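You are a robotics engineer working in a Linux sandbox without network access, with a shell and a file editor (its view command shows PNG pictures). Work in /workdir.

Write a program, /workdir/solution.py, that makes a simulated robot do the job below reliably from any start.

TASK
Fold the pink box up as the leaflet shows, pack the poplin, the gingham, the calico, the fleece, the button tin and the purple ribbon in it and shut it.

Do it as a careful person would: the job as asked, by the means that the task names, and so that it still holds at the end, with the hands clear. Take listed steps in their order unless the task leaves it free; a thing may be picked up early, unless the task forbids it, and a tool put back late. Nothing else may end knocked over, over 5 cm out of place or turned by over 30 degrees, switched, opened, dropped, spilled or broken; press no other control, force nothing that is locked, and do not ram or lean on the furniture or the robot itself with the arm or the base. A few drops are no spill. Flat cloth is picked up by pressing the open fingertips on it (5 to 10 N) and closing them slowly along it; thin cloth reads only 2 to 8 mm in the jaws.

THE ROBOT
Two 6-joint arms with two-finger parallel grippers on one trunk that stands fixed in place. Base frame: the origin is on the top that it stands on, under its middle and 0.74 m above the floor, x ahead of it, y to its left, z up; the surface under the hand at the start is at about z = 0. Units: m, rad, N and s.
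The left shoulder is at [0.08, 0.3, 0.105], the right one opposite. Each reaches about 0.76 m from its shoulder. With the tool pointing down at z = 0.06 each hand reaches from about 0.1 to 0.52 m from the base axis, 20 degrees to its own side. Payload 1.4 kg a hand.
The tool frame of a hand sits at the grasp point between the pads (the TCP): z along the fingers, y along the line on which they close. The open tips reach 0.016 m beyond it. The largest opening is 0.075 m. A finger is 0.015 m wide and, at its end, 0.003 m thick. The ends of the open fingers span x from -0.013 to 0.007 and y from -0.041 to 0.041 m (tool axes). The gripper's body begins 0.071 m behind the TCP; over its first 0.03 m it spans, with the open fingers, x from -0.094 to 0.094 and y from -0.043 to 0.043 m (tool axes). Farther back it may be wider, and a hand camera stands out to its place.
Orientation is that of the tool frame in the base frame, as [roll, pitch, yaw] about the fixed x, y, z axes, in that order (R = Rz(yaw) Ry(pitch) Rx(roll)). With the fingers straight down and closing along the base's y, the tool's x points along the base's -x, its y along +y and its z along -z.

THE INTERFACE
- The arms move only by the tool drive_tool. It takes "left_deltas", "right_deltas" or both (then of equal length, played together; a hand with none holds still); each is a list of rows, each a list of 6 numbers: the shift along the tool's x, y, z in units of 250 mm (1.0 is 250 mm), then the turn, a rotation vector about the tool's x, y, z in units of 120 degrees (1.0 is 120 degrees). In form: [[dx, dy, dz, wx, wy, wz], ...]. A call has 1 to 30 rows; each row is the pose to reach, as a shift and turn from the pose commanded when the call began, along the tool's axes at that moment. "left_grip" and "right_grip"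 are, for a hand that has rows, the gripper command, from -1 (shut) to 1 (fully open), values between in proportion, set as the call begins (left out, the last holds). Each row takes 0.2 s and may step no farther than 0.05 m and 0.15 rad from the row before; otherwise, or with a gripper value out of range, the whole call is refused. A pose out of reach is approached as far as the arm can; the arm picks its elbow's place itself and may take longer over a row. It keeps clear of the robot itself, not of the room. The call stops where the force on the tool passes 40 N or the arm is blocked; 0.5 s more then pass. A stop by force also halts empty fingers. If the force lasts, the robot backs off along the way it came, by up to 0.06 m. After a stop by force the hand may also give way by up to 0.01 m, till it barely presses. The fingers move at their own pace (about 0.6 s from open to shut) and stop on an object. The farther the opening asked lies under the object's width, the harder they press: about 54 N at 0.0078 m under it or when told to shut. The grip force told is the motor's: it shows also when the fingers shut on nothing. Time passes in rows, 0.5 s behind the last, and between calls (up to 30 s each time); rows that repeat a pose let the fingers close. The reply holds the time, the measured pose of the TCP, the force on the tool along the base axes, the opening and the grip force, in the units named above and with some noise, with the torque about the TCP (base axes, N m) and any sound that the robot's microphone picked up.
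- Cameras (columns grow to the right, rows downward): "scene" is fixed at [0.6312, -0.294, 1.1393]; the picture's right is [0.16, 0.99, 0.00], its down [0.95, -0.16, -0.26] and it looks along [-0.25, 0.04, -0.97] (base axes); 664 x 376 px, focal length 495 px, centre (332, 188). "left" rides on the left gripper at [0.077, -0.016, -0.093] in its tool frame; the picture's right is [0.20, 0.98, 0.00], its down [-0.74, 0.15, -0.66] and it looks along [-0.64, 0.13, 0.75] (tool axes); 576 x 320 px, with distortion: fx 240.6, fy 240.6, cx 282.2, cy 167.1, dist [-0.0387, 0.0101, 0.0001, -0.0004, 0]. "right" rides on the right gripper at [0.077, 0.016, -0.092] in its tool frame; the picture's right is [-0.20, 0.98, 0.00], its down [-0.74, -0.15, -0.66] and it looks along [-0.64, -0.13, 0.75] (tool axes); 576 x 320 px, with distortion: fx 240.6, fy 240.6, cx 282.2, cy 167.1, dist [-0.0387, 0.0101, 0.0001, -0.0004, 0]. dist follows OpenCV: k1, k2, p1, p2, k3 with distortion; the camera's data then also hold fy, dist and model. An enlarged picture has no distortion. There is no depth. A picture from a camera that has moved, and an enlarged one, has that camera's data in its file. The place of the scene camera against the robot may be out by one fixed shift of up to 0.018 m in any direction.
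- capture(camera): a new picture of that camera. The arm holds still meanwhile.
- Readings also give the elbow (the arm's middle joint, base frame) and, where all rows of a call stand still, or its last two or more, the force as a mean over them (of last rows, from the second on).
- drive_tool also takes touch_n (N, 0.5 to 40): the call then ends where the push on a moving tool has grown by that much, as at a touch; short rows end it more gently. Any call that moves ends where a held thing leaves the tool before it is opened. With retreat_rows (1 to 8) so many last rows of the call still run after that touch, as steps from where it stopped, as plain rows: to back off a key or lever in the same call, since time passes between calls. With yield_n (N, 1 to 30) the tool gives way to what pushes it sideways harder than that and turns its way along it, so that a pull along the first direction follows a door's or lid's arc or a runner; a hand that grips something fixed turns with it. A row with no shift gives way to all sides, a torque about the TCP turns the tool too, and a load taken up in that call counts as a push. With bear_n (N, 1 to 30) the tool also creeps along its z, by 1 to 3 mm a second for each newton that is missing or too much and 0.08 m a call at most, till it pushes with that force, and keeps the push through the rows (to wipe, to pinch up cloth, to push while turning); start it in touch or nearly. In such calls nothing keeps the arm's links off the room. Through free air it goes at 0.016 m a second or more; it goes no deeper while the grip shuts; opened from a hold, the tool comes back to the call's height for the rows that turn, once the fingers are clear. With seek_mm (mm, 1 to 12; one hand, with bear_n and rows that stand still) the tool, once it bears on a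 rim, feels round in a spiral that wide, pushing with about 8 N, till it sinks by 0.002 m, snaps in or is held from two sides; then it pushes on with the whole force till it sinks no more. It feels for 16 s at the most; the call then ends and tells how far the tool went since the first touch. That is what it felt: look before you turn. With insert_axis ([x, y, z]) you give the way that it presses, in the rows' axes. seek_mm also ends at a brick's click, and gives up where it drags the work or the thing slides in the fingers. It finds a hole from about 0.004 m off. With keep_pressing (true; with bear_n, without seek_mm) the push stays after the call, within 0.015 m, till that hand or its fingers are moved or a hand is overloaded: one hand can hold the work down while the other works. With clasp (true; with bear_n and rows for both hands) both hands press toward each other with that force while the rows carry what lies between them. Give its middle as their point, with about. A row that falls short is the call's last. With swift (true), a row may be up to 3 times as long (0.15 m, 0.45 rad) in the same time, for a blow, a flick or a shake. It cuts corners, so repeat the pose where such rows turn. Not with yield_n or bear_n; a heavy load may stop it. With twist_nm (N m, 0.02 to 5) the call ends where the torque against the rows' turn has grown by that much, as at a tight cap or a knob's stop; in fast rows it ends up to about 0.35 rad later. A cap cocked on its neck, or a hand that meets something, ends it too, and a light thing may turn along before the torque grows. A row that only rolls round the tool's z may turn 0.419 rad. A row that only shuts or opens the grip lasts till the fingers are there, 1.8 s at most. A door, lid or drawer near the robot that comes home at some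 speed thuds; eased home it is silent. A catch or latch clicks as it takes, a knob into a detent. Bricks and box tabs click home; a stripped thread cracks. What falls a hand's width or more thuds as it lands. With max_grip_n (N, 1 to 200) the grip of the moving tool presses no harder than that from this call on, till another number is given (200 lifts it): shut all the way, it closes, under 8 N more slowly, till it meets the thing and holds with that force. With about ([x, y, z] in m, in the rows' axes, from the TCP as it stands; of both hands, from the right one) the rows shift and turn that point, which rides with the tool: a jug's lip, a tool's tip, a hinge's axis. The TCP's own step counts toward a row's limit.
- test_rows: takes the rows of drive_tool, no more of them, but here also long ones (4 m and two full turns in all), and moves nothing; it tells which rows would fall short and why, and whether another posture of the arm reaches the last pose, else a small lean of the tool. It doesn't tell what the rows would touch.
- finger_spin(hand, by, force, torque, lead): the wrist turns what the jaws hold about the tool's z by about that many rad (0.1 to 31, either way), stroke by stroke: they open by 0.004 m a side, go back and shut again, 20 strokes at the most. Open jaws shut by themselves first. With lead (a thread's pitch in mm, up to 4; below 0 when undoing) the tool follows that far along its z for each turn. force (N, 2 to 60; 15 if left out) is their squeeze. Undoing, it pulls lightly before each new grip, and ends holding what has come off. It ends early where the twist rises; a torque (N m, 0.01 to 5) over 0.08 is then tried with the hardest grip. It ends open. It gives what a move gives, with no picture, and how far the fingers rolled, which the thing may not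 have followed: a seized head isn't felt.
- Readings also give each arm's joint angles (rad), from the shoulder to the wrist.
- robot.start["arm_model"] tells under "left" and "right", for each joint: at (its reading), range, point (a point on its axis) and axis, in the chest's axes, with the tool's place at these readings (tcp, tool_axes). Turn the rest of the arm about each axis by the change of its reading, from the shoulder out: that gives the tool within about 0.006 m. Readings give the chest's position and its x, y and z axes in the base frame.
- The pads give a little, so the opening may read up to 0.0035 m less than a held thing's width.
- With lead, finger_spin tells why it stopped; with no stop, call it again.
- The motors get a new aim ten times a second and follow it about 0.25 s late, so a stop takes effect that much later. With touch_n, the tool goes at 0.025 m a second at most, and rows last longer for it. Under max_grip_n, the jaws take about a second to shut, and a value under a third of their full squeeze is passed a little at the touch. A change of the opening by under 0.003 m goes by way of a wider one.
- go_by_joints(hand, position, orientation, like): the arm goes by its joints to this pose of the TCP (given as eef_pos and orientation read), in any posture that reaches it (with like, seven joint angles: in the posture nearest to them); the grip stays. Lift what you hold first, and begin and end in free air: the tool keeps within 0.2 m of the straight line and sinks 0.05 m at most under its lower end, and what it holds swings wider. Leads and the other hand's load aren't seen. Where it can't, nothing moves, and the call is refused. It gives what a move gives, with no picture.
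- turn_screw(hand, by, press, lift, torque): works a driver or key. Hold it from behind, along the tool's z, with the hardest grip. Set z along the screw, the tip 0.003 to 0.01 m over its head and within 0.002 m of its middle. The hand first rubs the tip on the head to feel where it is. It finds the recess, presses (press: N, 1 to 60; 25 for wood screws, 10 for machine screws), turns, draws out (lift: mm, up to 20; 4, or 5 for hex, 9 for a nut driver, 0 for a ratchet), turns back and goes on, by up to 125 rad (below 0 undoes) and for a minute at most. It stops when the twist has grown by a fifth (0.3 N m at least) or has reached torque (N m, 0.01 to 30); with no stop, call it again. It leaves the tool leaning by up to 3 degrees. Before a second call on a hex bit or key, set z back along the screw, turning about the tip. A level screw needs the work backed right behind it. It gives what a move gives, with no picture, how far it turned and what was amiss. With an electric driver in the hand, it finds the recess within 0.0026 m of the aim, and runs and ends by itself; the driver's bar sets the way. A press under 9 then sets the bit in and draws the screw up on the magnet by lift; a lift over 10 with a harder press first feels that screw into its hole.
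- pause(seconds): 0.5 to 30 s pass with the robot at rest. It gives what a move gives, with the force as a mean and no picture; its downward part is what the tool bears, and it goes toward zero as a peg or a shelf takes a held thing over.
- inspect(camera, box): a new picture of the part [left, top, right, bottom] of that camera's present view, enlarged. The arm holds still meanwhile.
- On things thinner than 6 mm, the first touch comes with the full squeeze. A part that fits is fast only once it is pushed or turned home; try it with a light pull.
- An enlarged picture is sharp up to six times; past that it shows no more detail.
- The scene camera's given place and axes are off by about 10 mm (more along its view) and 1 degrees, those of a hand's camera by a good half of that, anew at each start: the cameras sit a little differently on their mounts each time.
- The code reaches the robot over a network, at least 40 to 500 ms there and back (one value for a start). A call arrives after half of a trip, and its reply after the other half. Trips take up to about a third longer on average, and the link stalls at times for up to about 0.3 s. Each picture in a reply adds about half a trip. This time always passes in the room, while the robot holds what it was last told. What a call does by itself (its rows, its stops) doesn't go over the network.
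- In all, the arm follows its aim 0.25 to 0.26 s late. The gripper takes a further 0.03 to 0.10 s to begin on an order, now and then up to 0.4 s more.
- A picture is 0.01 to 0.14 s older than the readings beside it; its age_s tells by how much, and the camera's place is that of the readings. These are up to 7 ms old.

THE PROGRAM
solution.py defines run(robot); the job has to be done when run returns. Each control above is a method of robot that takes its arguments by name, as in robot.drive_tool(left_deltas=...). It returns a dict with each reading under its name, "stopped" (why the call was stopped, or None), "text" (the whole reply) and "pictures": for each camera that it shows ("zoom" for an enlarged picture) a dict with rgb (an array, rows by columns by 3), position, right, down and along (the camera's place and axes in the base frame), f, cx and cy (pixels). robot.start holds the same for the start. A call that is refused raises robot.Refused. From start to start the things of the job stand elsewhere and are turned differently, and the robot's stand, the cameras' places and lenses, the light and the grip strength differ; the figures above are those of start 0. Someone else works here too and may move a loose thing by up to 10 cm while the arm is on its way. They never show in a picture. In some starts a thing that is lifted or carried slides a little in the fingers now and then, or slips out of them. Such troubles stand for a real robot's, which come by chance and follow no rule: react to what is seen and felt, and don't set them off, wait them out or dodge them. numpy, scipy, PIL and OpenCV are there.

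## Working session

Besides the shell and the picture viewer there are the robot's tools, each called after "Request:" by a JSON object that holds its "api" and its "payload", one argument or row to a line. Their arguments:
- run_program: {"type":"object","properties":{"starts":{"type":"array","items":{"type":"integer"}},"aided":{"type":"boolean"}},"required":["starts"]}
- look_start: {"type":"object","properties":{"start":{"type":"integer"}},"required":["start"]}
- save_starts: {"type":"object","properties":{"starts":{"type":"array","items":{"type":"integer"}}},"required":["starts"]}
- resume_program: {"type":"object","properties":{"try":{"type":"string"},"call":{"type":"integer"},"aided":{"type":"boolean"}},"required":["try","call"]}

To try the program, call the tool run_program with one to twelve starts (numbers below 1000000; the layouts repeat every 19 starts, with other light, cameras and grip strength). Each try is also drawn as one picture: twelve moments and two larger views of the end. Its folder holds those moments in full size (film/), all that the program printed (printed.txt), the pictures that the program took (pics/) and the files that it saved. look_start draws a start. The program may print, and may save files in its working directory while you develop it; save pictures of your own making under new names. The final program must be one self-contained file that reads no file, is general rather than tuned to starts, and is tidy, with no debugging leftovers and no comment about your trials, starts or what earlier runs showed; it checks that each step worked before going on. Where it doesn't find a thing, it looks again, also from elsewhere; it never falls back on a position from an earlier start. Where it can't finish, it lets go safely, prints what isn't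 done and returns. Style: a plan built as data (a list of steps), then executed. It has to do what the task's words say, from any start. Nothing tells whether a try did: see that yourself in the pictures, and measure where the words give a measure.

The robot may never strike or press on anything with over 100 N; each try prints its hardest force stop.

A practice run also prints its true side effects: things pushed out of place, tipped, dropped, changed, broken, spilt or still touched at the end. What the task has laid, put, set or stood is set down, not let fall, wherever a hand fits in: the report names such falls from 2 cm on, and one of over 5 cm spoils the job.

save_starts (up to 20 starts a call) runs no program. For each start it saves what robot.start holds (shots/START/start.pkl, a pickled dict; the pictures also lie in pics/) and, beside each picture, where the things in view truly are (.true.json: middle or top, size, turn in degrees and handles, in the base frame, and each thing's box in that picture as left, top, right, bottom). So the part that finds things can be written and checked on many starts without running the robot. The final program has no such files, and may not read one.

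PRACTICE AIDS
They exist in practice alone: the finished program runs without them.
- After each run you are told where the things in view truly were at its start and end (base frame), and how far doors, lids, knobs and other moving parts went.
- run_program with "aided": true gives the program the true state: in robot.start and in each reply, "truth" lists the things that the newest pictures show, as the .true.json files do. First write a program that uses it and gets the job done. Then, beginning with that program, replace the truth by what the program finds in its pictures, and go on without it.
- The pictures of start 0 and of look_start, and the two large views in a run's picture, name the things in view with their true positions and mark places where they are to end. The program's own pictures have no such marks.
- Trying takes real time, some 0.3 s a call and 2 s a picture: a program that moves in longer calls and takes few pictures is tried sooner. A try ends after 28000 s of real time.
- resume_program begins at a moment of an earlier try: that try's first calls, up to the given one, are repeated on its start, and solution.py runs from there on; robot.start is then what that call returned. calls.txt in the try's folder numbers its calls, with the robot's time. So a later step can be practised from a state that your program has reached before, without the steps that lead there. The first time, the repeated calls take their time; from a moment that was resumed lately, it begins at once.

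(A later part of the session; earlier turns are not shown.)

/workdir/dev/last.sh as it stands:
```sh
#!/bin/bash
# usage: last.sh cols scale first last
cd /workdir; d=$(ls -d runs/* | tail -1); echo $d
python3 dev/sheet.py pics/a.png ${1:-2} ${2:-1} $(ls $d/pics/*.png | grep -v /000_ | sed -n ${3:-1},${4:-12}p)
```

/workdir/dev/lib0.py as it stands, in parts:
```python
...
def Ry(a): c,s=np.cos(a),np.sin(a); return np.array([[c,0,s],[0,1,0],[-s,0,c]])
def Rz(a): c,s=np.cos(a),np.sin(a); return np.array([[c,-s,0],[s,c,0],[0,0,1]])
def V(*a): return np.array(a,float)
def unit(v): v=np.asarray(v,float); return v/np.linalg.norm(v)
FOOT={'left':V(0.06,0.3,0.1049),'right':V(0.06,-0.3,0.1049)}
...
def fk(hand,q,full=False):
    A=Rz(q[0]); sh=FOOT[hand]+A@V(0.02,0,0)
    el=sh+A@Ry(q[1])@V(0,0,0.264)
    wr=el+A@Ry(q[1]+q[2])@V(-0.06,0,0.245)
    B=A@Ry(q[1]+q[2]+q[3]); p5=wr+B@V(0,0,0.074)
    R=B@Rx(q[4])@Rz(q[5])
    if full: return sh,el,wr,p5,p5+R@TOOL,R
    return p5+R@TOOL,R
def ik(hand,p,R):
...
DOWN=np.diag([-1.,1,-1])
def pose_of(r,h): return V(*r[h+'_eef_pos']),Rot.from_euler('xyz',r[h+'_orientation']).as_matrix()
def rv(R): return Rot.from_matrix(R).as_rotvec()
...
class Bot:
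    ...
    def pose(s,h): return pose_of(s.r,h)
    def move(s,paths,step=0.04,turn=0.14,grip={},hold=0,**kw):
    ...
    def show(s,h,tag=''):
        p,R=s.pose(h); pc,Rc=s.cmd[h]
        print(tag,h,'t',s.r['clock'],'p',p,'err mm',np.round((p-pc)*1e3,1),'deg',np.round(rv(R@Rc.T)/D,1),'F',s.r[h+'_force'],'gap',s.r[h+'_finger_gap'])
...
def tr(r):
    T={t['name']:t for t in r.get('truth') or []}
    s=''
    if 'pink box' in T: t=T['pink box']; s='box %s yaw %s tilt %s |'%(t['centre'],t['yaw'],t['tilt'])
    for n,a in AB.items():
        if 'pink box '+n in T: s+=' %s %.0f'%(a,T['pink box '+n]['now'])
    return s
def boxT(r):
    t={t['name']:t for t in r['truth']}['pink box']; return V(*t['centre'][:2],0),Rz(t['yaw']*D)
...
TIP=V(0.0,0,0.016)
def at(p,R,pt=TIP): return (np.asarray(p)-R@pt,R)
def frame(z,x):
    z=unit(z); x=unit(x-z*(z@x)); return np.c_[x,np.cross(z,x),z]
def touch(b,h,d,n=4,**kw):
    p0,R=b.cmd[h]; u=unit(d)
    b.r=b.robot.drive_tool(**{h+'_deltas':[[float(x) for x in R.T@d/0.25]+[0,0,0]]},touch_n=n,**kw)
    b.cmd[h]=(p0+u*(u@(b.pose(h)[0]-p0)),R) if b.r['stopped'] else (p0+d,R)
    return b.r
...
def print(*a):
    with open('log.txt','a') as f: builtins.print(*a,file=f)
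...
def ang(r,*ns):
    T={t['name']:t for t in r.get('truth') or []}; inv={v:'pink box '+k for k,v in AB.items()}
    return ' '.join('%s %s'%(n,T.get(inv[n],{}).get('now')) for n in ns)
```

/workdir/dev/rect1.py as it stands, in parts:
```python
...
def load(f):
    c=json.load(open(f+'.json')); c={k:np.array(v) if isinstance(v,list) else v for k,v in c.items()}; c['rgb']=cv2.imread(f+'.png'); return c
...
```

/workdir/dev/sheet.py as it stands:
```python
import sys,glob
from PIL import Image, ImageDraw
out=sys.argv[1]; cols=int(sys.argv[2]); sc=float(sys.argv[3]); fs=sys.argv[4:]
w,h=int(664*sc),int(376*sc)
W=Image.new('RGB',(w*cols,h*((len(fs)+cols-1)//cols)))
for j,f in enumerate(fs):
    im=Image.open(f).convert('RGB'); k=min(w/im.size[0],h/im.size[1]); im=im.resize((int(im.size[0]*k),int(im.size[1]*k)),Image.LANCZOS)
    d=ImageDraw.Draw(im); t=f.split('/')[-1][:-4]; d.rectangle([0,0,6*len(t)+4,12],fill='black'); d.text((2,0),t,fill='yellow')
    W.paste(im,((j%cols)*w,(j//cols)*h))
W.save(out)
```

Request:
{"api": "run_program", "payload": {
  "starts": [15],
  "aided": true
}}

```text
start 15: the program ran to its end; ended at 56 s after 33 calls; force stops 0; side effects: kit box is still touched; picture: runs/007_start15/film.png
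truly, at the start (base frame, m): pink box middle [0.313, -0.298, 0.002], turned 84.0 degrees; poplin middle [0.279, 0.215, 0.016], turned -35.0 degrees; gingham middle [0.367, 0.146, 0.016], turned -40.0 degrees; calico middle [0.231, 0.153, 0.016], turned -41.0 degrees; fleece middle [0.32, 0.084, 0.016], turned -36.0 degrees; button tin middle [0.189, 0.087, 0.017], turned -38.0 degrees; purple ribbon middle [0.268, 0.026, 0.017], turned -38.0 degrees; pink box front wall middle [0.404, -0.308, 0.002], turned to -0.0 degrees (shut 90.0, open 0.0); pink box wall top middle [0.426, -0.311, 0.002], turned to -0.0 degrees (shut 90.0, open 0.0); pink box inner wall middle [0.448, -0.313, 0.002], turned to 0.0 degrees (shut 90.0, open 0.0); pink box right front ear middle [0.418, -0.188, 0.002], turned to 0.0 degrees (shut 90.0, open 0.0); pink box left front ear middle [0.391, -0.429, 0.002], turned to 0.0 degrees (shut 90.0, open 0.0); pink box right side middle [0.326, -0.178, 0.002], turned to 0.0 degrees (shut 90.0, open 0.0); pink box left side middle [0.299, -0.418, 0.002], turned to 0.0 degrees (shut 90.0, open 0.0); pink box back wall middle [0.222, -0.288, 0.002], turned to -0.0 degrees (shut 90.0, open 0.0); pink box right back ear middle [0.236, -0.168, 0.002], turned to 0.0 degrees (shut 90.0, open 0.0)
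truly, at the end (base frame, m): pink box middle [0.321, -0.314, 0.002], turned 83.0 degrees; poplin middle [0.279, 0.215, 0.016], turned -35.0 degrees; pink box inside top [0.319, -0.314, 0.003], turned 83.0 degrees; gingham middle [0.367, 0.146, 0.016], turned -40.0 degrees; calico middle [0.231, 0.153, 0.016], turned -41.0 degrees; fleece middle [0.32, 0.084, 0.016], turned -36.0 degrees; button tin middle [0.189, 0.087, 0.017], turned -38.0 degrees; purple ribbon middle [0.268, 0.026, 0.017], turned -38.0 degrees; pink box right side middle [0.335, -0.193, 0.002], turned to 0.1 degrees (shut 90.0, open 0.0); pink box left side middle [0.306, -0.434, 0.002], turned to 1.2 degrees (shut 90.0, open 0.0); pink box left back ear middle [0.216, -0.423, 0.002], turned to 0.1 degrees (shut 90.0, open 0.0); pink box right front ear middle [0.427, -0.205, 0.002], turned to 0.0 degrees (shut 90.0, open 0.0); pink box right back ear middle [0.245, -0.183, 0.002], turned to 0.1 degrees (shut 90.0, open 0.0); pink box left front ear middle [0.398, -0.445, 0.002], turned to -0.0 degrees (shut 90.0, open 0.0); pink box front wall middle [0.411, -0.325, 0.002], turned to 0.0 degrees (shut 90.0, open 0.0); pink box back wall middle [0.23, -0.303, 0.002], turned to 0.0 degrees (shut 90.0, open 0.0)
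truly, parts that move: pink box front wall turns from 90 (shut) to 0 (open) degrees: -0 at the start, -0 to -0 on the way, 0 at the end; pink box wall top turns from 90 (shut) to 0 (open) degrees: -0 at the start, -0 to -0 on the way, -0 at the end; pink box inner wall turns from 90 (shut) to 0 (open) degrees: 0 at the start, 0 to 0 on the way, 0 at the end; pink box right front ear turns from 90 (shut) to 0 (open) degrees: 0 at the start, 0 to 0 on the way, 0 at the end; pink box left front ear turns from 90 (shut) to 0 (open) degrees: 0 at the start, 0 to 0 on the way, -0 at the end; pink box right side turns from 90 (shut) to 0 (open) degrees: 0 at the start, 0 to 0.1 on the way, 0.1 at the end; pink box left side turns from 90 (shut) to 0 (open) degrees: 0 at the start, 0 to 3.7 on the way, 1.2 at the end; pink box back wall turns from 90 (shut) to 0 (open) degrees: -0 at the start, -0 to 0.1 on the way, 0 at the end
```

```bash
cd /workdir; d=$(ls -d runs/* | tail -1); cat $d/log.txt; dev/last.sh 3 0.8
```

```text
 r tip [ 297.1 -459.3   22.6] err [ 0.8 -2.1  2.6] F [1.6, 0.5, 1.2]
 l tip [ 321.9 -237.7   37.5] err [ 2.6  0.7 -2.5] F [1.2, -4.3, 0.9]
 r tip [ 294.9 -458.1    0.6] err [-1.4 -1.   0. ] F [0.5, 0.2, 0.3]
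 l tip [ 320.6 -237.6   36.5] err [ 1.3  0.7 -3.5] F [-0.7, 0.8, -0.9]
 l tip [ 320.1 -238.1   22. ] err [ 0.9  0.2 -3. ] F [0.5, -1.9, 2.0]
 l tip [ 324.9 -248.2   21.3] err [ 5.6 -9.8 -3.7] F [-0.08, 0.38, 7.24]
None : [[1.0, 0.0, 0.0001], [0.0, 1.0, -0.0001], [-0.0001, 0.0001, 1.0]]
box [0.317, -0.308, 0.002] yaw 83.0 tilt 0 | LS 0 RS 0 BW 0 FW 0 LBE 0 LFE 0 RFE 0 WT -0
-0.005 0.000 LS 0.0[ 0.318 -0.309  0.   ] r tip [ 297.1 -456.4    0.3] err [-1.7 -0.  -0.8] F [-1.8, 0.5, 0.4]
0.000 0.000 LS 0.0[ 0.318 -0.31   0.   ] r tip [ 299.7 -453.6    0.3] err [ 0.3 -2.1 -0.8] F [0.6, -1.7, -0.2]
0.004 0.000 LS -0.0[ 0.318 -0.31   0.   ] r tip [ 299.6 -453.     0.2] err [-0.3 -5.6 -0.9] F [0.7, -2.4, 0.1]
0.008 0.000 LS -0.0[ 0.318 -0.31   0.   ] r tip [ 299.7 -452.3    0.5] err [-0.7 -8.8 -0.6] F [1.5, -4.6, 0.5]
0.012 0.000 LS 0.0[ 0.319 -0.31   0.   ] r tip [ 299.6 -452.2    0.4] err [ -1.3 -12.6  -0.7] F [0.1, -3.7, -0.3]
0.012 0.003 LS 0.7[ 0.319 -0.31   0.   ] r tip [ 299.  -451.8    0.9] err [ -1.8 -12.4  -3.1] F [-0.9, -3.2, -1.0]
0.012 0.006 LS 3.7[ 0.319 -0.31   0.   ] r tip [ 299.1 -451.6    3.6] err [ -1.8 -12.5  -3.4] F [-0.9, -4.0, -2.0]
0.014 0.012 LS 1.3[ 0.319 -0.31   0.   ] r tip [ 299.3 -441.1   10.1] err [-1.8 -3.3 -2.6] F [-0.5, -0.2, -0.5]
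0.016 0.017 LS 1.3[ 0.319 -0.31   0.   ] r tip [ 299.6 -438.5   14.4] err [-1.7 -2.7 -3.7] F [1.1, -1.0, -0.6]
0.019 0.022 LS 1.3[ 0.319 -0.31   0.   ] r tip [ 300.  -434.4   19.8] err [-1.7 -1.3 -3.2] F [-1.5, -1.0, -0.3]
0.022 0.026 LS 1.3[ 0.319 -0.31   0.   ] r tip [ 300.6 -431.2   24.1] err [-1.5 -1.6 -3. ] F [1.2, -0.9, -0.4]
0.040 0.022 LS 1.3[ 0.32  -0.312  0.   ] r tip [ 302.6 -414.3   21.1] err [-1.7 -2.5 -2. ] F [-0.9, -0.3, -1.4]
0.000 0.022 LS 1.3[ 0.32  -0.312  0.   ] r tip [ 297.2 -451.9   22.3] err [-2.2 -0.5 -0.8] F [-1.8, 0.9, 0.3]
box [0.32, -0.313, 0.002] yaw 83.0 tilt 0 | LS 1 RS 0 BW 0 FW 0 LBE 0 LFE -0 RFE 0 WT -0
0.050 0.022 LS 1.2[ 0.32  -0.313  0.   ] r tip [ 303.8 -404.    21.8] err [-1.7 -2.2 -1.3] F [0.8, 0.0, 0.1]
0.000 0.022 LS 1.2[ 0.32  -0.313  0.   ] r tip [ 299.1 -451.8   22. ] err [-0.3 -0.4 -1.1] F [-1.8, 2.1, -0.5]
0.060 0.022 LS 1.2[ 0.32  -0.313  0.   ] r tip [ 304.9 -393.6   20.6] err [-1.8 -1.8 -2.5] F [0.3, -1.1, -0.7]
0.000 0.022 LS 1.2[ 0.32  -0.313  0.   ] r tip [ 298.  -452.2   22.2] err [-1.4 -0.8 -0.9] F [-0.5, 1.0, -0.7]
0.065 0.022 LS 1.2[ 0.32  -0.313  0.   ] r tip [ 307.  -389.6   21.8] err [-0.4 -2.7 -1.3] F [1.4, -1.1, 0.2]
0.070 0.012 LS 1.2[ 0.32  -0.313  0.   ] r tip [ 307.9 -383.6   14.3] err [ 0.  -1.6  1.2] F [-0.7, -0.3, 0.3]
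0.060 0.022 LS 1.2[ 0.32  -0.313  0.   ] r tip [ 305.6 -391.6   20. ] err [-1.1  0.2 -3.1] F [-0.1, -0.3, -0.3]
0.000 0.022 LS 1.2[ 0.32  -0.313  0.   ] r tip [ 298.4 -452.    22.2] err [-1.  -0.6 -0.9] F [-1.6, 0.5, -0.4]
box [0.321, -0.314, 0.002] yaw 83.0 tilt 0 | LS 1 RS 0 BW 0 FW 0 LBE 0 LFE -0 RFE 0 WT -0
 l tip [ 327.8 -254.    21.1] err [  8.5 -15.7  -3.9] F [-2.11, 4.07, 9.98]
runs/007_start15
```

```bash
cd /workdir; cat >> dev/lib0.py <<'EOF'
KJ=V(80,80,80,40,10,10)
def jac(hand,q,pt=TIP):
    J=np.zeros((6,6)); p,R=fk(hand,q); p=p+R@pt
    for j in range(6):
        d=q.copy(); d[j]+=1e-5; p1,R1=fk(hand,d); J[:3,j]=(p1+R1@pt-p)/1e-5; J[3:,j]=rv(R1@R.T)/1e-5
    return J
def forced(hand,pose,F,pt=TIP):
    q=ik(hand,*pose); return fk(hand,q+jac(hand,q,pt)[:3].T@F/KJ)
REC=[]
_mv=Bot.move
def _move(s,*a,**k):
    r=_mv(s,*a,**k); REC.append((dict(s.cmd),r)); pickle.dump(REC,open('rec.pkl','wb')); return r
Bot.move=_move
EOF
cat > dev/e3.py <<'EOF'
def run(robot):
    b=Bot(robot); h='right'; L='left'
    c,B=boxT(b.r)
    ph=c+B@V(0.06,0,0); u=unit((ph-FOOT[L])*V(1,1,0))
    RL=frame(u*np.sin(35*D)-V(0,0,np.cos(35*D)),-u)
    R=B@Ry(-15*D)@Rz(-90*D)@DOWN
    PAD=V(0,-0.0375,0.016)
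    p=c+B@V(-0.16,0,0)
    b.move({h:[at(p+V(0,0,0.08),R,PAD),at(p+V(0,0,0.02),R,PAD)],L:[at(ph+V(0,0,0.10),RL),at(ph+V(0,0,0.04),RL)]},grip={h:1,L:0.5}); b.show(h); b.show(L)
    touch(b,h,V(0,0,-0.04)); b.show(h); b.show(L)
    z0=(b.pose(h)[0]+R@PAD)[2]; print('z0',z0)
    touch(b,L,V(0,0,-0.04)); b.show(L)
    b.move({L:[forced(L,b.cmd[L],V(0,0,-15))]},step=0.005,hold=2); b.show(L)
    r=robot.capture(camera='scene'); print(tr(r)); c,B=boxT(r)
    e=c+B@V(-0.1415,0,z0+0.0005)
    def go(x,z,F=V(0,0,0)):
        b.move({h:[forced(h,at(e+B@V(x,0,z),R,PAD),B@F,PAD)]},step=0.01,hold=1); p,R1=b.pose(h); c1=boxT(b.r)[0]
        print('%.3f %.3f '%(x,z)+ang(b.r,'LS'),np.round(1e3*B.T@(p+R1@PAD-e),1),np.round(1e3*B.T@(c1-c)),np.round(B.T@b.r[h+'_force'],1))
    go(-0.005,0)
    for f in (0,2,4,6): go(0,0,V(f,0,0))
    robot.capture(camera=h)
    for a in (3,6,9,12,15,20,25,30):
        go(0.04-0.04*np.cos(a*D),0.04*np.sin(a*D),6*V(np.cos(a*D),0,-np.sin(a*D)))
    robot.capture(camera=h)
    go(-0.01,0.02); go(-0.01,0.0); go(0.0,0.0); go(0.01,0.003); go(0.02,0.012)
    go(0.03,0.022); go(-0.01,0.022)
    go(0.04,0.022); go(-0.01,0.022)
    b.r=robot.pause(seconds=10); print(tr(b.r))
    go(0.05,0.022); go(0.0,0.022)
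    go(0.06,0.022); go(0.0,0.022)
    go(0.065,0.022); go(0.07,0.012); robot.capture(camera=h); go(0.06,0.022); go(0.0,0.022)
    b.r=robot.pause(seconds=10); print(tr(b.r))
    b.show(L)
    robot.capture(camera=h); robot.capture(camera=L)
EOF
cat dev/lib0.py dev/e3.py > solution.py
```

```text
(no output)
```

Request:
{"api": "run_program", "payload": {
  "starts": [15],
  "aided": true
}}

```text
start 15: the program ran to its end; ended at 74 s after 42 calls; force stops 0; side effects: kit box is still touched; kit box right side is still touched; picture: runs/008_start15/film.png
truly, at the start (base frame, m): pink box middle [0.313, -0.298, 0.002], turned 84.0 degrees; poplin middle [0.279, 0.215, 0.016], turned -35.0 degrees; gingham middle [0.367, 0.146, 0.016], turned -40.0 degrees; calico middle [0.231, 0.153, 0.016], turned -41.0 degrees; fleece middle [0.32, 0.084, 0.016], turned -36.0 degrees; button tin middle [0.189, 0.087, 0.017], turned -38.0 degrees; purple ribbon middle [0.268, 0.026, 0.017], turned -38.0 degrees; pink box front wall middle [0.404, -0.308, 0.002], turned to -0.0 degrees (shut 90.0, open 0.0); pink box wall top middle [0.426, -0.311, 0.002], turned to -0.0 degrees (shut 90.0, open 0.0); pink box inner wall middle [0.448, -0.313, 0.002], turned to 0.0 degrees (shut 90.0, open 0.0); pink box right front ear middle [0.418, -0.188, 0.002], turned to 0.0 degrees (shut 90.0, open 0.0); pink box left front ear middle [0.391, -0.429, 0.002], turned to 0.0 degrees (shut 90.0, open 0.0); pink box right side middle [0.326, -0.178, 0.002], turned to 0.0 degrees (shut 90.0, open 0.0); pink box left side middle [0.299, -0.418, 0.002], turned to 0.0 degrees (shut 90.0, open 0.0); pink box back wall middle [0.222, -0.288, 0.002], turned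 to -0.0 degrees (shut 90.0, open 0.0); pink box right back ear middle [0.236, -0.168, 0.002], turned to 0.0 degrees (shut 90.0, open 0.0)
truly, at the end (base frame, m): pink box middle [0.317, -0.296, 0.002], turned 85.0 degrees; poplin middle [0.279, 0.215, 0.016], turned -35.0 degrees; pink box inside top [0.315, -0.296, 0.003], turned 85.0 degrees; gingham middle [0.367, 0.146, 0.016], turned -40.0 degrees; calico middle [0.231, 0.153, 0.016], turned -41.0 degrees; fleece middle [0.32, 0.084, 0.016], turned -36.0 degrees; button tin middle [0.189, 0.087, 0.017], turned -38.0 degrees; purple ribbon middle [0.268, 0.026, 0.017], turned -38.0 degrees; pink box right side middle [0.326, -0.175, 0.002], turned to 0.0 degrees (shut 90.0, open 0.0); pink box left side middle [0.307, -0.417, 0.002], turned to 0.1 degrees (shut 90.0, open 0.0); pink box left back ear middle [0.217, -0.41, 0.002], turned to 0.0 degrees (shut 90.0, open 0.0); pink box right front ear middle [0.418, -0.183, 0.002], turned to 0.1 degrees (shut 90.0, open 0.0); pink box right back ear middle [0.236, -0.169, 0.002], turned to 0.1 degrees (shut 90.0, open 0.0); pink box left front ear middle [0.399, -0.424, 0.002], turned to -0.0 degrees (shut 90.0, open 0.0); pink box front wall middle [0.408, -0.303, 0.002], turned to 0.1 degrees (shut 90.0, open 0.0); pink box back wall middle [0.226, -0.289, 0.002], turned to 0.1 degrees (shut 90.0, open 0.0)
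truly, parts that move: pink box front wall turns from 90 (shut) to 0 (open) degrees: -0 at the start, -0 to 0.1 on the way, 0.1 at the end; pink box wall top turns from 90 (shut) to 0 (open) degrees: -0 at the start, -0 to -0 on the way, -0 at the end; pink box inner wall turns from 90 (shut) to 0 (open) degrees: 0 at the start, 0 to 0 on the way, 0 at the end; pink box right front ear turns from 90 (shut) to 0 (open) degrees: 0 at the start, 0 to 0.1 on the way, 0.1 at the end; pink box left front ear turns from 90 (shut) to 0 (open) degrees: 0 at the start, 0 to 0 on the way, -0 at the end; pink box right side turns from 90 (shut) to 0 (open) degrees: 0 at the start, 0 to 1.2 on the way, 0 at the end; pink box left side turns from 90 (shut) to 0 (open) degrees: 0 at the start, 0 to 6 on the way, 0.1 at the end; pink box back wall turns from 90 (shut) to 0 (open) degrees: -0 at the start, -0 to 0.4 on the way, 0.1 at the end
```

```bash
cd /workdir; d=$(ls -d runs/* | tail -1); cat $d/log.txt; dev/last.sh 3 0.8
```

```text
 r tip [ 300.8 -422.6   31.4] err [ 0.8 -1.5  1.7] F [1.1, 0.3, 1.2]
 l tip [ 320.7 -237.    37.5] err [ 1.4  1.4 -2.5] F [1.7, -5.0, 1.2]
 r tip [ 298.5 -422.1   10.6] err [-1.6 -1.  -0. ] F [0.6, 0.1, 0.3]
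 l tip [ 319.5 -235.2   35. ] err [ 0.2  3.2 -5. ] F [-0.6, 0.6, -0.9]
z0 0.0009394725880303816
 l tip [ 319.9 -235.6   31.6] err [ 0.6  2.7 -0.1] F [-0.4, -0.5, 0.2]
 l tip [ 315.8 -229.9   16.3] err [ 14.2 -28.2  71.3] F [-1.06, 1.68, 13.65]
box [0.313, -0.298, 0.002] yaw 84.0 tilt 0 | LS 0 RS 0 BW 0 FW 0 LBE 0 LFE -0 RFE 0 WT -0
-0.005 0.000 LS 0.0 [-7.7  0.6 -0.2] [0. 0. 0.] [-0.7 -1.4 -0.7]
0.000 0.000 LS 0.0 [-3.1  2.4 -0.6] [0. 0. 0.] [-0.2 -0.8  0.8]
0.000 0.000 LS -0.0 [ 0.5  2.  -0.3] [0. 0. 0.] [-0.7  0.4  0.3]
0.000 0.000 LS -0.0 [ 1.1  2.1 -0.4] [0. 0. 0.] [-3.5  1.   0.4]
0.000 0.000 LS -0.0 [ 1.8  2.  -0.2] [0. 0. 0.] [-5.5 -0.5  1. ]
0.000 0.002 LS -0.0 [ 1.8  2.  -0.1] [0. 0. 0.] [-4.1  0.2 -0.9]
0.000 0.004 LS 0.0 [ 1.8  2.  -0.1] [0. 0. 0.] [-5.5  0.9 -0.2]
0.000 0.006 LS 1.9 [1.8 1.9 1. ] [0. 0. 0.] [-4.1  1.3 -0.7]
0.001 0.008 LS 2.4 [1.7 1.9 1.5] [0. 0. 0.] [-3.9  0.6 -1.5]
0.001 0.010 LS 3.5 [2.4 1.8 2.5] [0. 0. 0.] [-5.8  1.1 -1.9]
0.002 0.014 LS 1.0 [22.4  1.6  7.8] [0. 0. 0.] [-0.5 -1.5 -0.8]
0.004 0.017 LS 1.0 [25.2  3.9 11. ] [0. 0. 0.] [-0.4 -0.5 -0.6]
0.005 0.020 LS 1.0 [26.8  2.8 13.4] [0. 0. 0.] [ 0.5  0.2 -0.6]
-0.010 0.020 LS 1.0 [-9.4  0.5 19.5] [0. 0. 0.] [ 1.4  2.2 -0.2]
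-0.010 0.000 LS 1.0 [-10.5   0.6   1.6] [0. 0. 0.] [0.5 0.1 1.3]
0.000 0.000 LS 1.0 [-3.3  1.5 -0.4] [0. 0. 0.] [-1.  -0.1  0.7]
0.010 0.003 LS 2.0 [0.9 2.3 0.4] [0. 0. 0.] [-3.3 -0.8  0.2]
0.020 0.012 LS 6.0 [2.2 1.5 7.9] [ 0. -1.  0.] [-4.5  1.1 -1.8]
0.030 0.022 LS 0.1 [24.5  0.7 18.7] [ 2. -4.  0.] [-0.4  0.3 -0.3]
-0.010 0.022 LS 0.1 [-10.8   1.9  22.2] [ 2. -4.  0.] [ 0.3 -1.9 -0.4]
0.040 0.022 LS 0.1 [36.8  2.3 21.4] [ 2. -4.  0.] [-0.9  0.  -0.3]
-0.010 0.022 LS 0.1 [-9.6  1.9 21.8] [ 2. -4.  0.] [ 0.6  1.4 -1. ]
box [0.317, -0.296, 0.002] yaw 85.0 tilt 0 | LS 0 RS 0 BW 0 FW 0 LBE 0 LFE -0 RFE 0 WT -0
0.050 0.022 LS 0.1 [47.8  2.8 21.4] [ 2. -4.  0.] [-1.8 -0.3  0.3]
0.000 0.022 LS 0.1 [-0.2  1.6 22.3] [ 2. -4.  0.] [0.6 0.9 0.1]
0.060 0.022 LS 0.1 [58.2  2.5 20.5] [ 2. -4.  0.] [-0.5 -1.   0.5]
0.000 0.022 LS 0.1 [-0.2  1.9 22.4] [ 2. -4.  0.] [1.  0.9 0.3]
0.065 0.022 LS 0.1 [62.2  2.3 20.5] [ 2. -4.  0.] [-0.5  0.5  0.7]
0.070 0.012 LS 0.1 [67.9  1.9 12.3] [ 2. -4.  0.] [ 0.8  0.6 -0.3]
0.060 0.022 LS 0.1 [59.5  2.9 19.8] [ 2. -4.  0.] [ 0.4 -0.5 -0.4]
0.000 0.022 LS 0.1 [-0.3  0.8 21.9] [ 2. -4.  0.] [0.5 1.2 1.2]
box [0.317, -0.296, 0.002] yaw 85.0 tilt 0 | LS 0 RS 0 BW 0 FW 0 LBE 0 LFE -0 RFE 0 WT -0
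 l tip [ 316.2 -229.1   16.1] err [ 14.6 -27.4  71.2] F [-1.04, 2.64, 13.43]
runs/008_start15
```

```bash
cd /workdir; cat > dev/e4.py <<'EOF'
def run(robot):
    b=Bot(robot); h='right'; L='left'
    c,B=boxT(b.r)
    ph=c+B@V(0.02,0,0); u=unit((ph-FOOT[L])*V(1,1,0))
    RL=frame(u*np.sin(38*D)-V(0,0,np.cos(38*D)),-u)
    PAD=V(0,-0.0375,0.016)
    p=c+B@V(-0.16,0,0); R=B@Rz(-90*D)@DOWN
    b.move({h:[at(p+V(0,0,0.08),R,PAD),at(p+V(0,0,0.02),R,PAD)],L:[at(ph+V(0,0,0.10),RL),at(ph+V(0,0,0.04),RL)]},grip={h:1,L:0.5}); b.show(h); b.show(L)
    b.move({L:[forced(L,at(ph+V(0,0,0.018),RL),V(0,0,-20))]},step=0.01,hold=2); b.show(L)
    r=robot.capture(camera='scene'); print(tr(r))
    for tilt,P,dn in ((50,6,2),(35,6,2),(15,6,2),(6,6,2),(15,10,2),(6,10,2),(35,10,2)):
        c,B=boxT(b.r); print('---',tilt,P)
        R=B@Ry(-tilt*D)@Rz(-90*D)@DOWN
        e=c+B@V(-0.1415,-0.03,0.001+0.003*np.sin(tilt*D))
        def ps(x,z,F=V(0,0,0)): return forced(h,at(e+B@V(x,0,z),R,PAD),B@F,PAD)
        def go(*poses,step=0.03):
            b.move({h:list(poses)},step=step); p,R1=b.pose(h); c1=boxT(b.r)[0]
            print(ang(b.r,'LS'),np.round(1e3*B.T@(p+R1@PAD-e),1),np.round(1e3*B.T@(c1-c)),np.round(B.T@b.r[h+'_force'],1))
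        b.move({h:[ps(-0.015,0.015)]})
        go(ps(-0.015,0,V(0,0,-dn)),step=0.006)
        go(ps(0,0,V(P,0,-dn)),step=0.006)
        go(*[ps(0.04-0.04*np.cos(a*D),0.04*np.sin(a*D),P*V(np.cos(a*D),0,-np.sin(a*D))+V(0,0,2)) for a in (5,10,15)])
        robot.capture(camera=h)
        go(ps(-0.01,0.01))
        b.move({h:[ps(-0.01,0.04),ps(0.012,0.04),ps(0.012,0.0,V(0,0,-5)),ps(0.012,0.0,V(0,0,-5)),ps(0.012,0.02)]},step=0.015); print(ang(b.r,'LS'))
EOF
cat dev/lib0.py dev/e4.py > solution.py
```

```text
(no output)
```

Request:
{"api": "run_program", "payload": {
  "starts": [4],
  "aided": true
}}

```text
start 4: the program ran to its end; ended at 78 s after 52 calls; force stops 0; side effects: kit box is still touched; picture: runs/009_start4/film.png
truly, at the start (base frame, m): pink box middle [0.268, -0.232, 0.002], turned 81.0 degrees; poplin middle [0.231, 0.073, 0.016], turned 84.0 degrees; pink box inside top [0.267, -0.232, 0.003], turned 81.0 degrees; gingham middle [0.249, 0.183, 0.016], turned 79.0 degrees; calico middle [0.308, 0.061, 0.016], turned 78.0 degrees; fleece middle [0.326, 0.171, 0.016], turned 83.0 degrees; button tin middle [0.386, 0.054, 0.017], turned 81.0 degrees; purple ribbon middle [0.401, 0.153, 0.017], turned 81.0 degrees; pink box inner wall middle [0.403, -0.254, 0.002], turned to 0.0 degrees (shut 90.0, open 0.0); pink box wall top middle [0.381, -0.25, 0.002], turned to -0.0 degrees (shut 90.0, open 0.0); pink box front wall middle [0.358, -0.247, 0.002], turned to -0.0 degrees (shut 90.0, open 0.0); pink box left front ear middle [0.341, -0.366, 0.002], turned to 0.0 degrees (shut 90.0, open 0.0); pink box left side middle [0.249, -0.352, 0.002], turned to 0.0 degrees (shut 90.0, open 0.0); pink box right front ear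 middle [0.378, -0.127, 0.002], turned to 0.0 degrees (shut 90.0, open 0.0); goods board middle [0.317, 0.116, 0.004], turned 81.0 degrees; pink box right side middle [0.287, -0.113, 0.002], turned to 0.0 degrees (shut 90.0, open 0.0)
truly, at the end (base frame, m): pink box middle [0.271, -0.236, 0.002], turned 81.0 degrees; poplin middle [0.231, 0.073, 0.016], turned 84.0 degrees; pink box inside top [0.269, -0.235, 0.003], turned 81.0 degrees; gingham middle [0.249, 0.183, 0.016], turned 79.0 degrees; calico middle [0.308, 0.061, 0.016], turned 78.0 degrees; fleece middle [0.326, 0.171, 0.016], turned 83.0 degrees; button tin middle [0.386, 0.054, 0.017], turned 81.0 degrees; purple ribbon middle [0.401, 0.153, 0.017], turned 81.0 degrees; pink box left side middle [0.252, -0.355, 0.002], turned to 0.0 degrees (shut 90.0, open 0.0); pink box right side middle [0.29, -0.116, 0.002], turned to 0.1 degrees (shut 90.0, open 0.0); pink box left front ear middle [0.343, -0.37, 0.002], turned to 0.2 degrees (shut 90.0, open 0.0); pink box back wall middle [0.181, -0.221, 0.002], turned to 0.1 degrees (shut 90.0, open 0.0); pink box right back ear middle [0.201, -0.102, 0.002], turned to 0.1 degrees (shut 90.0, open 0.0); pink box front wall middle [0.361, -0.25, 0.002], turned to 0.0 degrees (shut 90.0, open 0.0); pink box left back ear middle [0.163, -0.341, 0.002], turned to 0.4 degrees (shut 90.0, open 0.0); pink box right front ear middle [0.381, -0.131, 0.002], turned to 0.0 degrees (shut 90.0, open 0.0)
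truly, parts that move: pink box inner wall turns from 90 (shut) to 0 (open) degrees: 0 at the start, 0 to 0 on the way, -0 at the end; pink box wall top turns from 90 (shut) to 0 (open) degrees: -0 at the start, -0 to -0 on the way, -0 at the end; pink box front wall turns from 90 (shut) to 0 (open) degrees: -0 at the start, -0 to -0 on the way, 0 at the end; pink box left front ear turns from 90 (shut) to 0 (open) degrees: 0 at the start, 0 to 0.2 on the way, 0.2 at the end; pink box left side turns from 90 (shut) to 0 (open) degrees: 0 at the start, 0 to 2.9 on the way, 0 at the end; pink box right front ear turns from 90 (shut) to 0 (open) degrees: 0 at the start, 0 to 0 on the way, 0 at the end; pink box right side turns from 90 (shut) to 0 (open) degrees: 0 at the start, 0 to 0.1 on the way, 0.1 at the end; pink box back wall turns from 90 (shut) to 0 (open) degrees: -0 at the start, -0 to 0.1 on the way, 0.1 at the end
```

```bash
cd /workdir; d=$(ls -d runs/* | tail -1); cat $d/log.txt; dev/last.sh 3 0.8
```

```text
 r tip [ 251.5 -352.    20.1] err [2.6 0.9 0.1] F [0.5, -0.1, 2.1]
 l tip [ 272.6 -213.3   43.7] err [ 1.5 -1.1  3.7] F [-0.1, -1.6, 1.0]
 l tip [ 264.4 -200.    12.5] err [ 17.8 -47.1  97. ] F [-5.82, 7.68, 24.59]
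box [0.268, -0.232, 0.002] yaw 81.0 tilt 0 | RS 0 BW 0 FW 0 RBE 0 LFE -0 RFE 0 WT -0 IW -0
--- 50 6
LS None [-15.    0.8   4.2] [-1. -0.  0.] [-1.4 -0.6  4.2]
LS None [ 5.2 -4.   4.6] [-1. -1.  0.] [-6.4 -0.7  3.6]
LS None [ 5.3 -4.   6.9] [-1. -1.  0.] [-2.6 -0.4 -1.1]
LS 1.1 [-9.8 -0.2  7.9] [-1. -1.  0.] [1.9 1.1 0.2]
LS 0.0
--- 35 6
LS 0.0 [-16.4   0.4   2.1] [0. 0. 0.] [-1.1 -0.3  4.8]
LS 0.0 [ 7.  -5.   2.6] [0. 0. 0.] [-5.9 -0.1  3.6]
LS 0.0 [21.  -0.9 13. ] [0. 0. 0.] [-1.6 -1.2 -0.4]
LS 0.0 [-9.3  1.6  9.9] [0. 0. 0.] [ 0.8  1.6 -0.6]
LS 0.0
--- 15 6
LS 0.0 [-14.4   0.4  -0.8] [-1. -0.  0.] [-0.6 -0.6  0.5]
LS 0.0 [ 6.4 -1.3 -0.7] [-1. -0.  0.] [-5.9 -2.3  3.4]
LS 0.4 [22.5  2.7  8.4] [-1. -0.  0.] [-0.6  0.5 -1.5]
LS 0.4 [-9.5  0.3 10.4] [-1. -0.  0.] [-0.1 -0.7  0.6]
LS 0.0
--- 6 6
LS 0.0 [-14.6   2.7  -0.7] [ 0. -1.  0.] [1.7 0.4 0.5]
LS 0.0 [ 6.9  2.5 -2.1] [ 0. -1.  0.] [-5.6 -0.7  1.4]
LS 1.1 [23.  1.  7.] [ 0. -1.  0.] [ 0.3  0.  -0.5]
LS 1.1 [-8.7  1.7 10.8] [ 0. -1.  0.] [-0.5  0.8  0.4]
LS 0.0
--- 15 10
LS 0.0 [-14.7   0.1  -0.1] [-1. -0.  0.] [ 0.4 -0.1  1.1]
LS 0.0 [ 7.7 -0.1 -0.7] [-1. -0.  0.] [-8.7  0.7  2. ]
LS 0.8 [35.7  0.7 10.3] [-1. -0.  0.] [-0.2 -0.1  0.2]
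LS 0.8 [-9.1  0.5  8.4] [-1. -0.  0.] [-0.9  1.6 -0.1]
LS 0.0
--- 6 10
LS 0.0 [-15.6   0.6  -1. ] [0. 0. 0.] [0.4 0.5 0.6]
LS 0.0 [ 7.6  1.4 -2.2] [0. 0. 0.] [-10.7   0.1   1.3]
LS 0.3 [34.8  2.2  6.1] [ 0. -1.  0.] [0.7 0.6 0.1]
LS 0.3 [-8.9 -0.1  9.4] [ 0. -1.  0.] [ 0.3  0.2 -0.4]
LS 0.0
--- 35 10
LS 0.0 [-17.1  -0.7   2. ] [0. 0. 0.] [-0.9 -1.5  5.5]
LS 0.0 [ 7.5 -9.7  2.9] [-1. -0.  0.] [-9.3 -0.7  4.5]
LS 2.1 [  8.5 -10.9   6.3] [-1. -0.  0.] [-6.5 -2.7 -1.4]
LS 1.1 [-11.7   0.    9.7] [-1. -0.  0.] [1.5 1.3 0.2]
LS 0.0
runs/009_start4
```

```bash
cd /workdir; cat > dev/fitk.py <<'EOF'
exec(open('dev/lib0.py').read()); print=builtins.print
rec=pickle.load(open('runs/009_start4/rec.pkl','rb'))
for h in ('right','left'):
    X=[];Y=[]
    for cmd,r in rec:
        qc=ik(h,*cmd[h]); q=ik(h,*pose_of(r,h)); J=jac(h,q,V(0,0,0))
        X.append(q-qc); Y.append(J.T@np.r_[r[h+'_force'],r[h+'_torque']])
    X=np.array(X);Y=np.array(Y)
    for j in range(6):
        A=np.c_[X[:,j],np.ones(len(X))]; k=np.linalg.lstsq(A,Y[:,j],rcond=None)[0]; print(h,j,k,np.std(Y[:,j]-A@k).round(3),np.ptp(Y[:,j]).round(2))
    if h=='right':
        for x,y in list(zip(X,Y))[:24]: print(np.round(x*1e3),np.round(y,2))
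EOF
python3 dev/fitk.py
```

```text
right 0 [67.1317  0.0366] 0.294 2.87
right 1 [47.1498 -0.1499] 0.346 1.67
right 2 [74.0753 -0.1278] 0.461 3.09
right 3 [15.5038  0.0188] 0.287 1.88
right 4 [11.48   -0.0302] 0.154 2.12
right 5 [8.6179 0.006 ] 0.06 0.49
[ 8. -2. -0. -8.  1.  4.] [ 0.03 -0.41 -0.58 -0.04  0.01 -0.02]
[ 6. -2.  0. -8.  1.  3.] [ 0.16 -0.33 -0.32  0.09 -0.09  0.  ]
[ 1. -9.  7. -5. -1.  2.] [ 0.34  0.14  0.33  0.05 -0.01  0.02]
[  2. -19.  -4.  19.  -8.   6.] [-0.23 -1.02 -0.83  0.25 -0.11  0.01]
[-15. -13. -17.  -3.  30.  -4.] [-1.44 -1.05 -1.56 -0.28  0.42 -0.08]
[-18.   8.  -0. -40.  45. -12.] [-0.55  0.05 -0.47 -0.5   0.39 -0.14]
[  3.  -2.   7. -12.   2.  -3.] [ 0.39  0.08  0.57  0.37 -0.07  0.08]
[-0.  5.  3. -3.  4.  0.] [-0.19  0.1  -0.12 -0.2   0.1  -0.02]
[-6. -0.  4. -4. -4. -3.] [-0.3   0.21 -0.06 -0.29  0.22 -0.11]
[ -3.  -6. -11.  17.  -6.   0.] [-0.19 -1.15 -0.97  0.2  -0.02  0.01]
[-16.  -9. -16. -15.  44.  -4.] [-1.37 -0.95 -1.32 -0.23  0.68 -0.09]
[-1.  7.  2. -7. 15. -3.] [-0.33 -0.03 -0.49 -0.39  0.2  -0.09]
[-4. -6.  9. -2. -6. -6.] [ 0.12  0.18  0.6   0.27  0.06 -0.01]
[-2. -2.  9. -3.  7.  2.] [ 0.36  0.08  0.63  0.37 -0.08 -0.02]
[ 2.  2. -6.  6. -4. -2.] [ 0.08  0.1   0.55  0.42  0.01 -0.02]
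[-0. -5. -1.  1. -3.  0.] [-0.1  -0.15 -0.32 -0.13  0.03 -0.04]
[-16.  -2. -11.  -7.  77. -19.] [-1.29 -0.96 -1.73 -0.6   0.97 -0.23]
[-2.  2. 11. -7. 20. -8.] [-0.12  0.31  0.38 -0.01  0.22 -0.06]
[ 1. -2.  0.  3. -2. -3.] [-0.05 -0.19 -0.36 -0.16 -0.07  0.03]
[-4.  6.  1. -3. -1. -6.] [ 0.17 -0.29 -0.85 -0.49 -0.21  0.1 ]
[-0.  2.  0.  1. -3. -4.] [ 0.12  0.07  0.16  0.08 -0.05  0.  ]
[-3. -8.  2.  4.  1. -2.] [ 0.33 -0.04  0.13  0.18 -0.26  0.11]
[-21.   2.  -6.   6.  75. -25.] [-1.26 -0.39 -0.68 -0.22  0.97 -0.22]
[-2.  3.  7. -8. 13. -8.] [ 0.11  0.1   0.1  -0.02  0.02 -0.03]
left 0 [50.1117 -0.4279] 0.267 1.13
left 1 [77.1069 -0.3175] 0.239 11.46
left 2 [73.9873 -0.4514] 0.195 5.24
left 3 [ 1.8217 -0.2913] 0.122 0.52
left 4 [22.8892  0.091 ] 0.087 0.73
left 5 [30.3296 -0.0337] 0.032 0.26
```

View /workdir/pics/a.png

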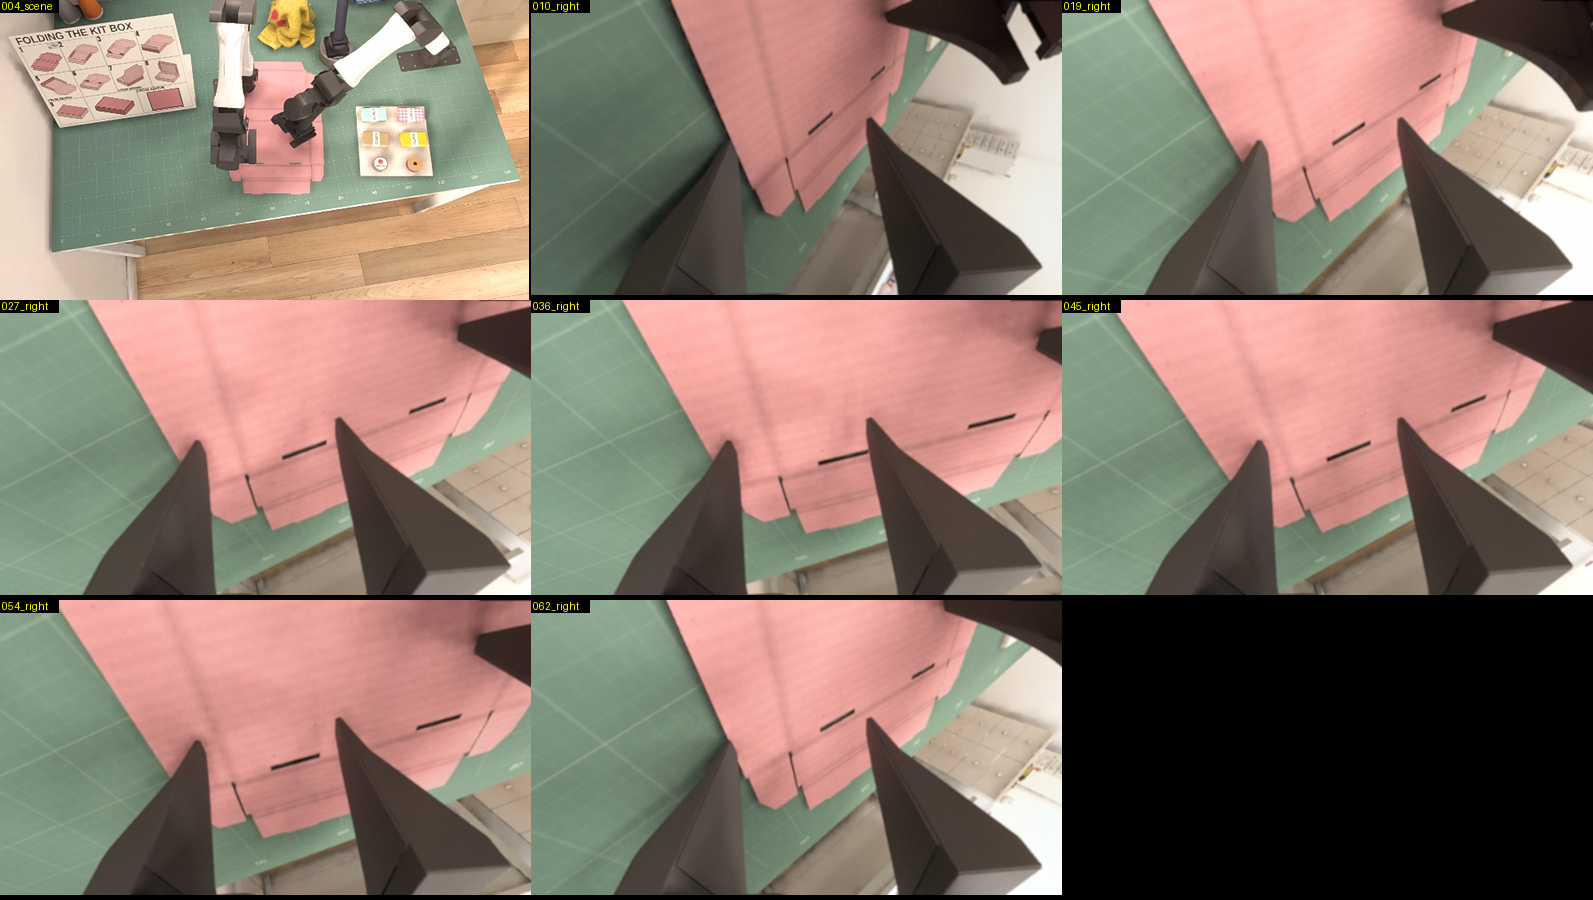

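```bash
cd /workdir; sed -i 's/KJ=V(80,80,80,40,10,10)/KJ=V(80,80,80,10,10,10)/' dev/lib0.py; cat > dev/e4.py <<'EOF'
def run(robot):
    b=Bot(robot); h='right'; L='left'
    c,B=boxT(b.r)
    ph=c+B@V(0.0,0,0); u=unit((ph-FOOT[L])*V(1,1,0))
    RL=frame(u*np.sin(38*D)-V(0,0,np.cos(38*D)),-u)
    PAD=V(0,-0.0375,0.016)
    p=c+B@V(-0.16,0,0); R=B@Ry(-30*D)@Rz(-90*D)@DOWN
    b.move({h:[at(p+V(0,0,0.08),R,PAD),at(p+V(0,0,0.02),R,PAD)],L:[at(ph+V(0,0,0.10),RL),at(ph+V(0,0,0.04),RL)]},grip={h:1,L:0.5}); b.show(h); b.show(L)
    b.move({L:[forced(L,at(ph+V(0,0,0.018),RL),V(0,0,-f)) for f in (0,5,10,15,20)]},step=0.02,hold=2); b.show(L)
    r=robot.capture(camera=h); print(tr(r))
    for tilt,P,dn in ((50,10,1),(35,10,1),(15,10,1)):
        c,B=boxT(b.r); print('---',tilt,P)
        R=B@Ry(-tilt*D)@Rz(-90*D)@DOWN
        e=c+B@V(-0.1415,-0.03,0.001+0.003*np.sin(tilt*D))
        def ps(x,z,F=V(0,0,0)): return forced(h,at(e+B@V(x,0,z),R,PAD),B@F,PAD)
        def go(*poses,step=0.03):
            b.move({h:list(poses)},step=step,hold=2); p,R1=b.pose(h); c1=V(*{t['name']:t for t in b.r['truth']}['pink box']['centre'])
            print(ang(b.r,'LS'),np.round(1e3*B.T@(p+R1@PAD-e),1),np.round(1e3*B.T@(c1-c)),np.round(B.T@b.r[h+'_mean force'],1),np.round(1e3*(ik(h,p,R1)-ik(h,*b.cmd[h]))))
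            return B.T@(p+R1@PAD-e)
        b.move({h:[ps(-0.015,0.015)]})
        go(ps(-0.015,0,V(0,0,-dn)),step=0.006)
        e=e+B@go(ps(0,0,V(P,0,-dn)),step=0.006)
        for a in (0,2,4,6,8,10,13,16,20,25,30,40):
            x=go(ps(0.04-0.04*np.cos(a*D),0.04*np.sin(a*D),P*V(np.cos(a*D),0,-np.sin(a*D))+V(0,0,min(2,a/4))))
            if x[0]>0.015: break
        robot.capture(camera=h)
        go(ps(-0.01,0.01))
        b.move({h:[ps(-0.01,0.04),ps(0.012,0.04),ps(0.012,0.0,V(0,0,-5)),ps(0.012,0.0,V(0,0,-5)),ps(0.012,0.02)]},step=0.015); print(ang(b.r,'LS'))
EOF
cat dev/lib0.py dev/e4.py > solution.py
```

```text
(no output)
```

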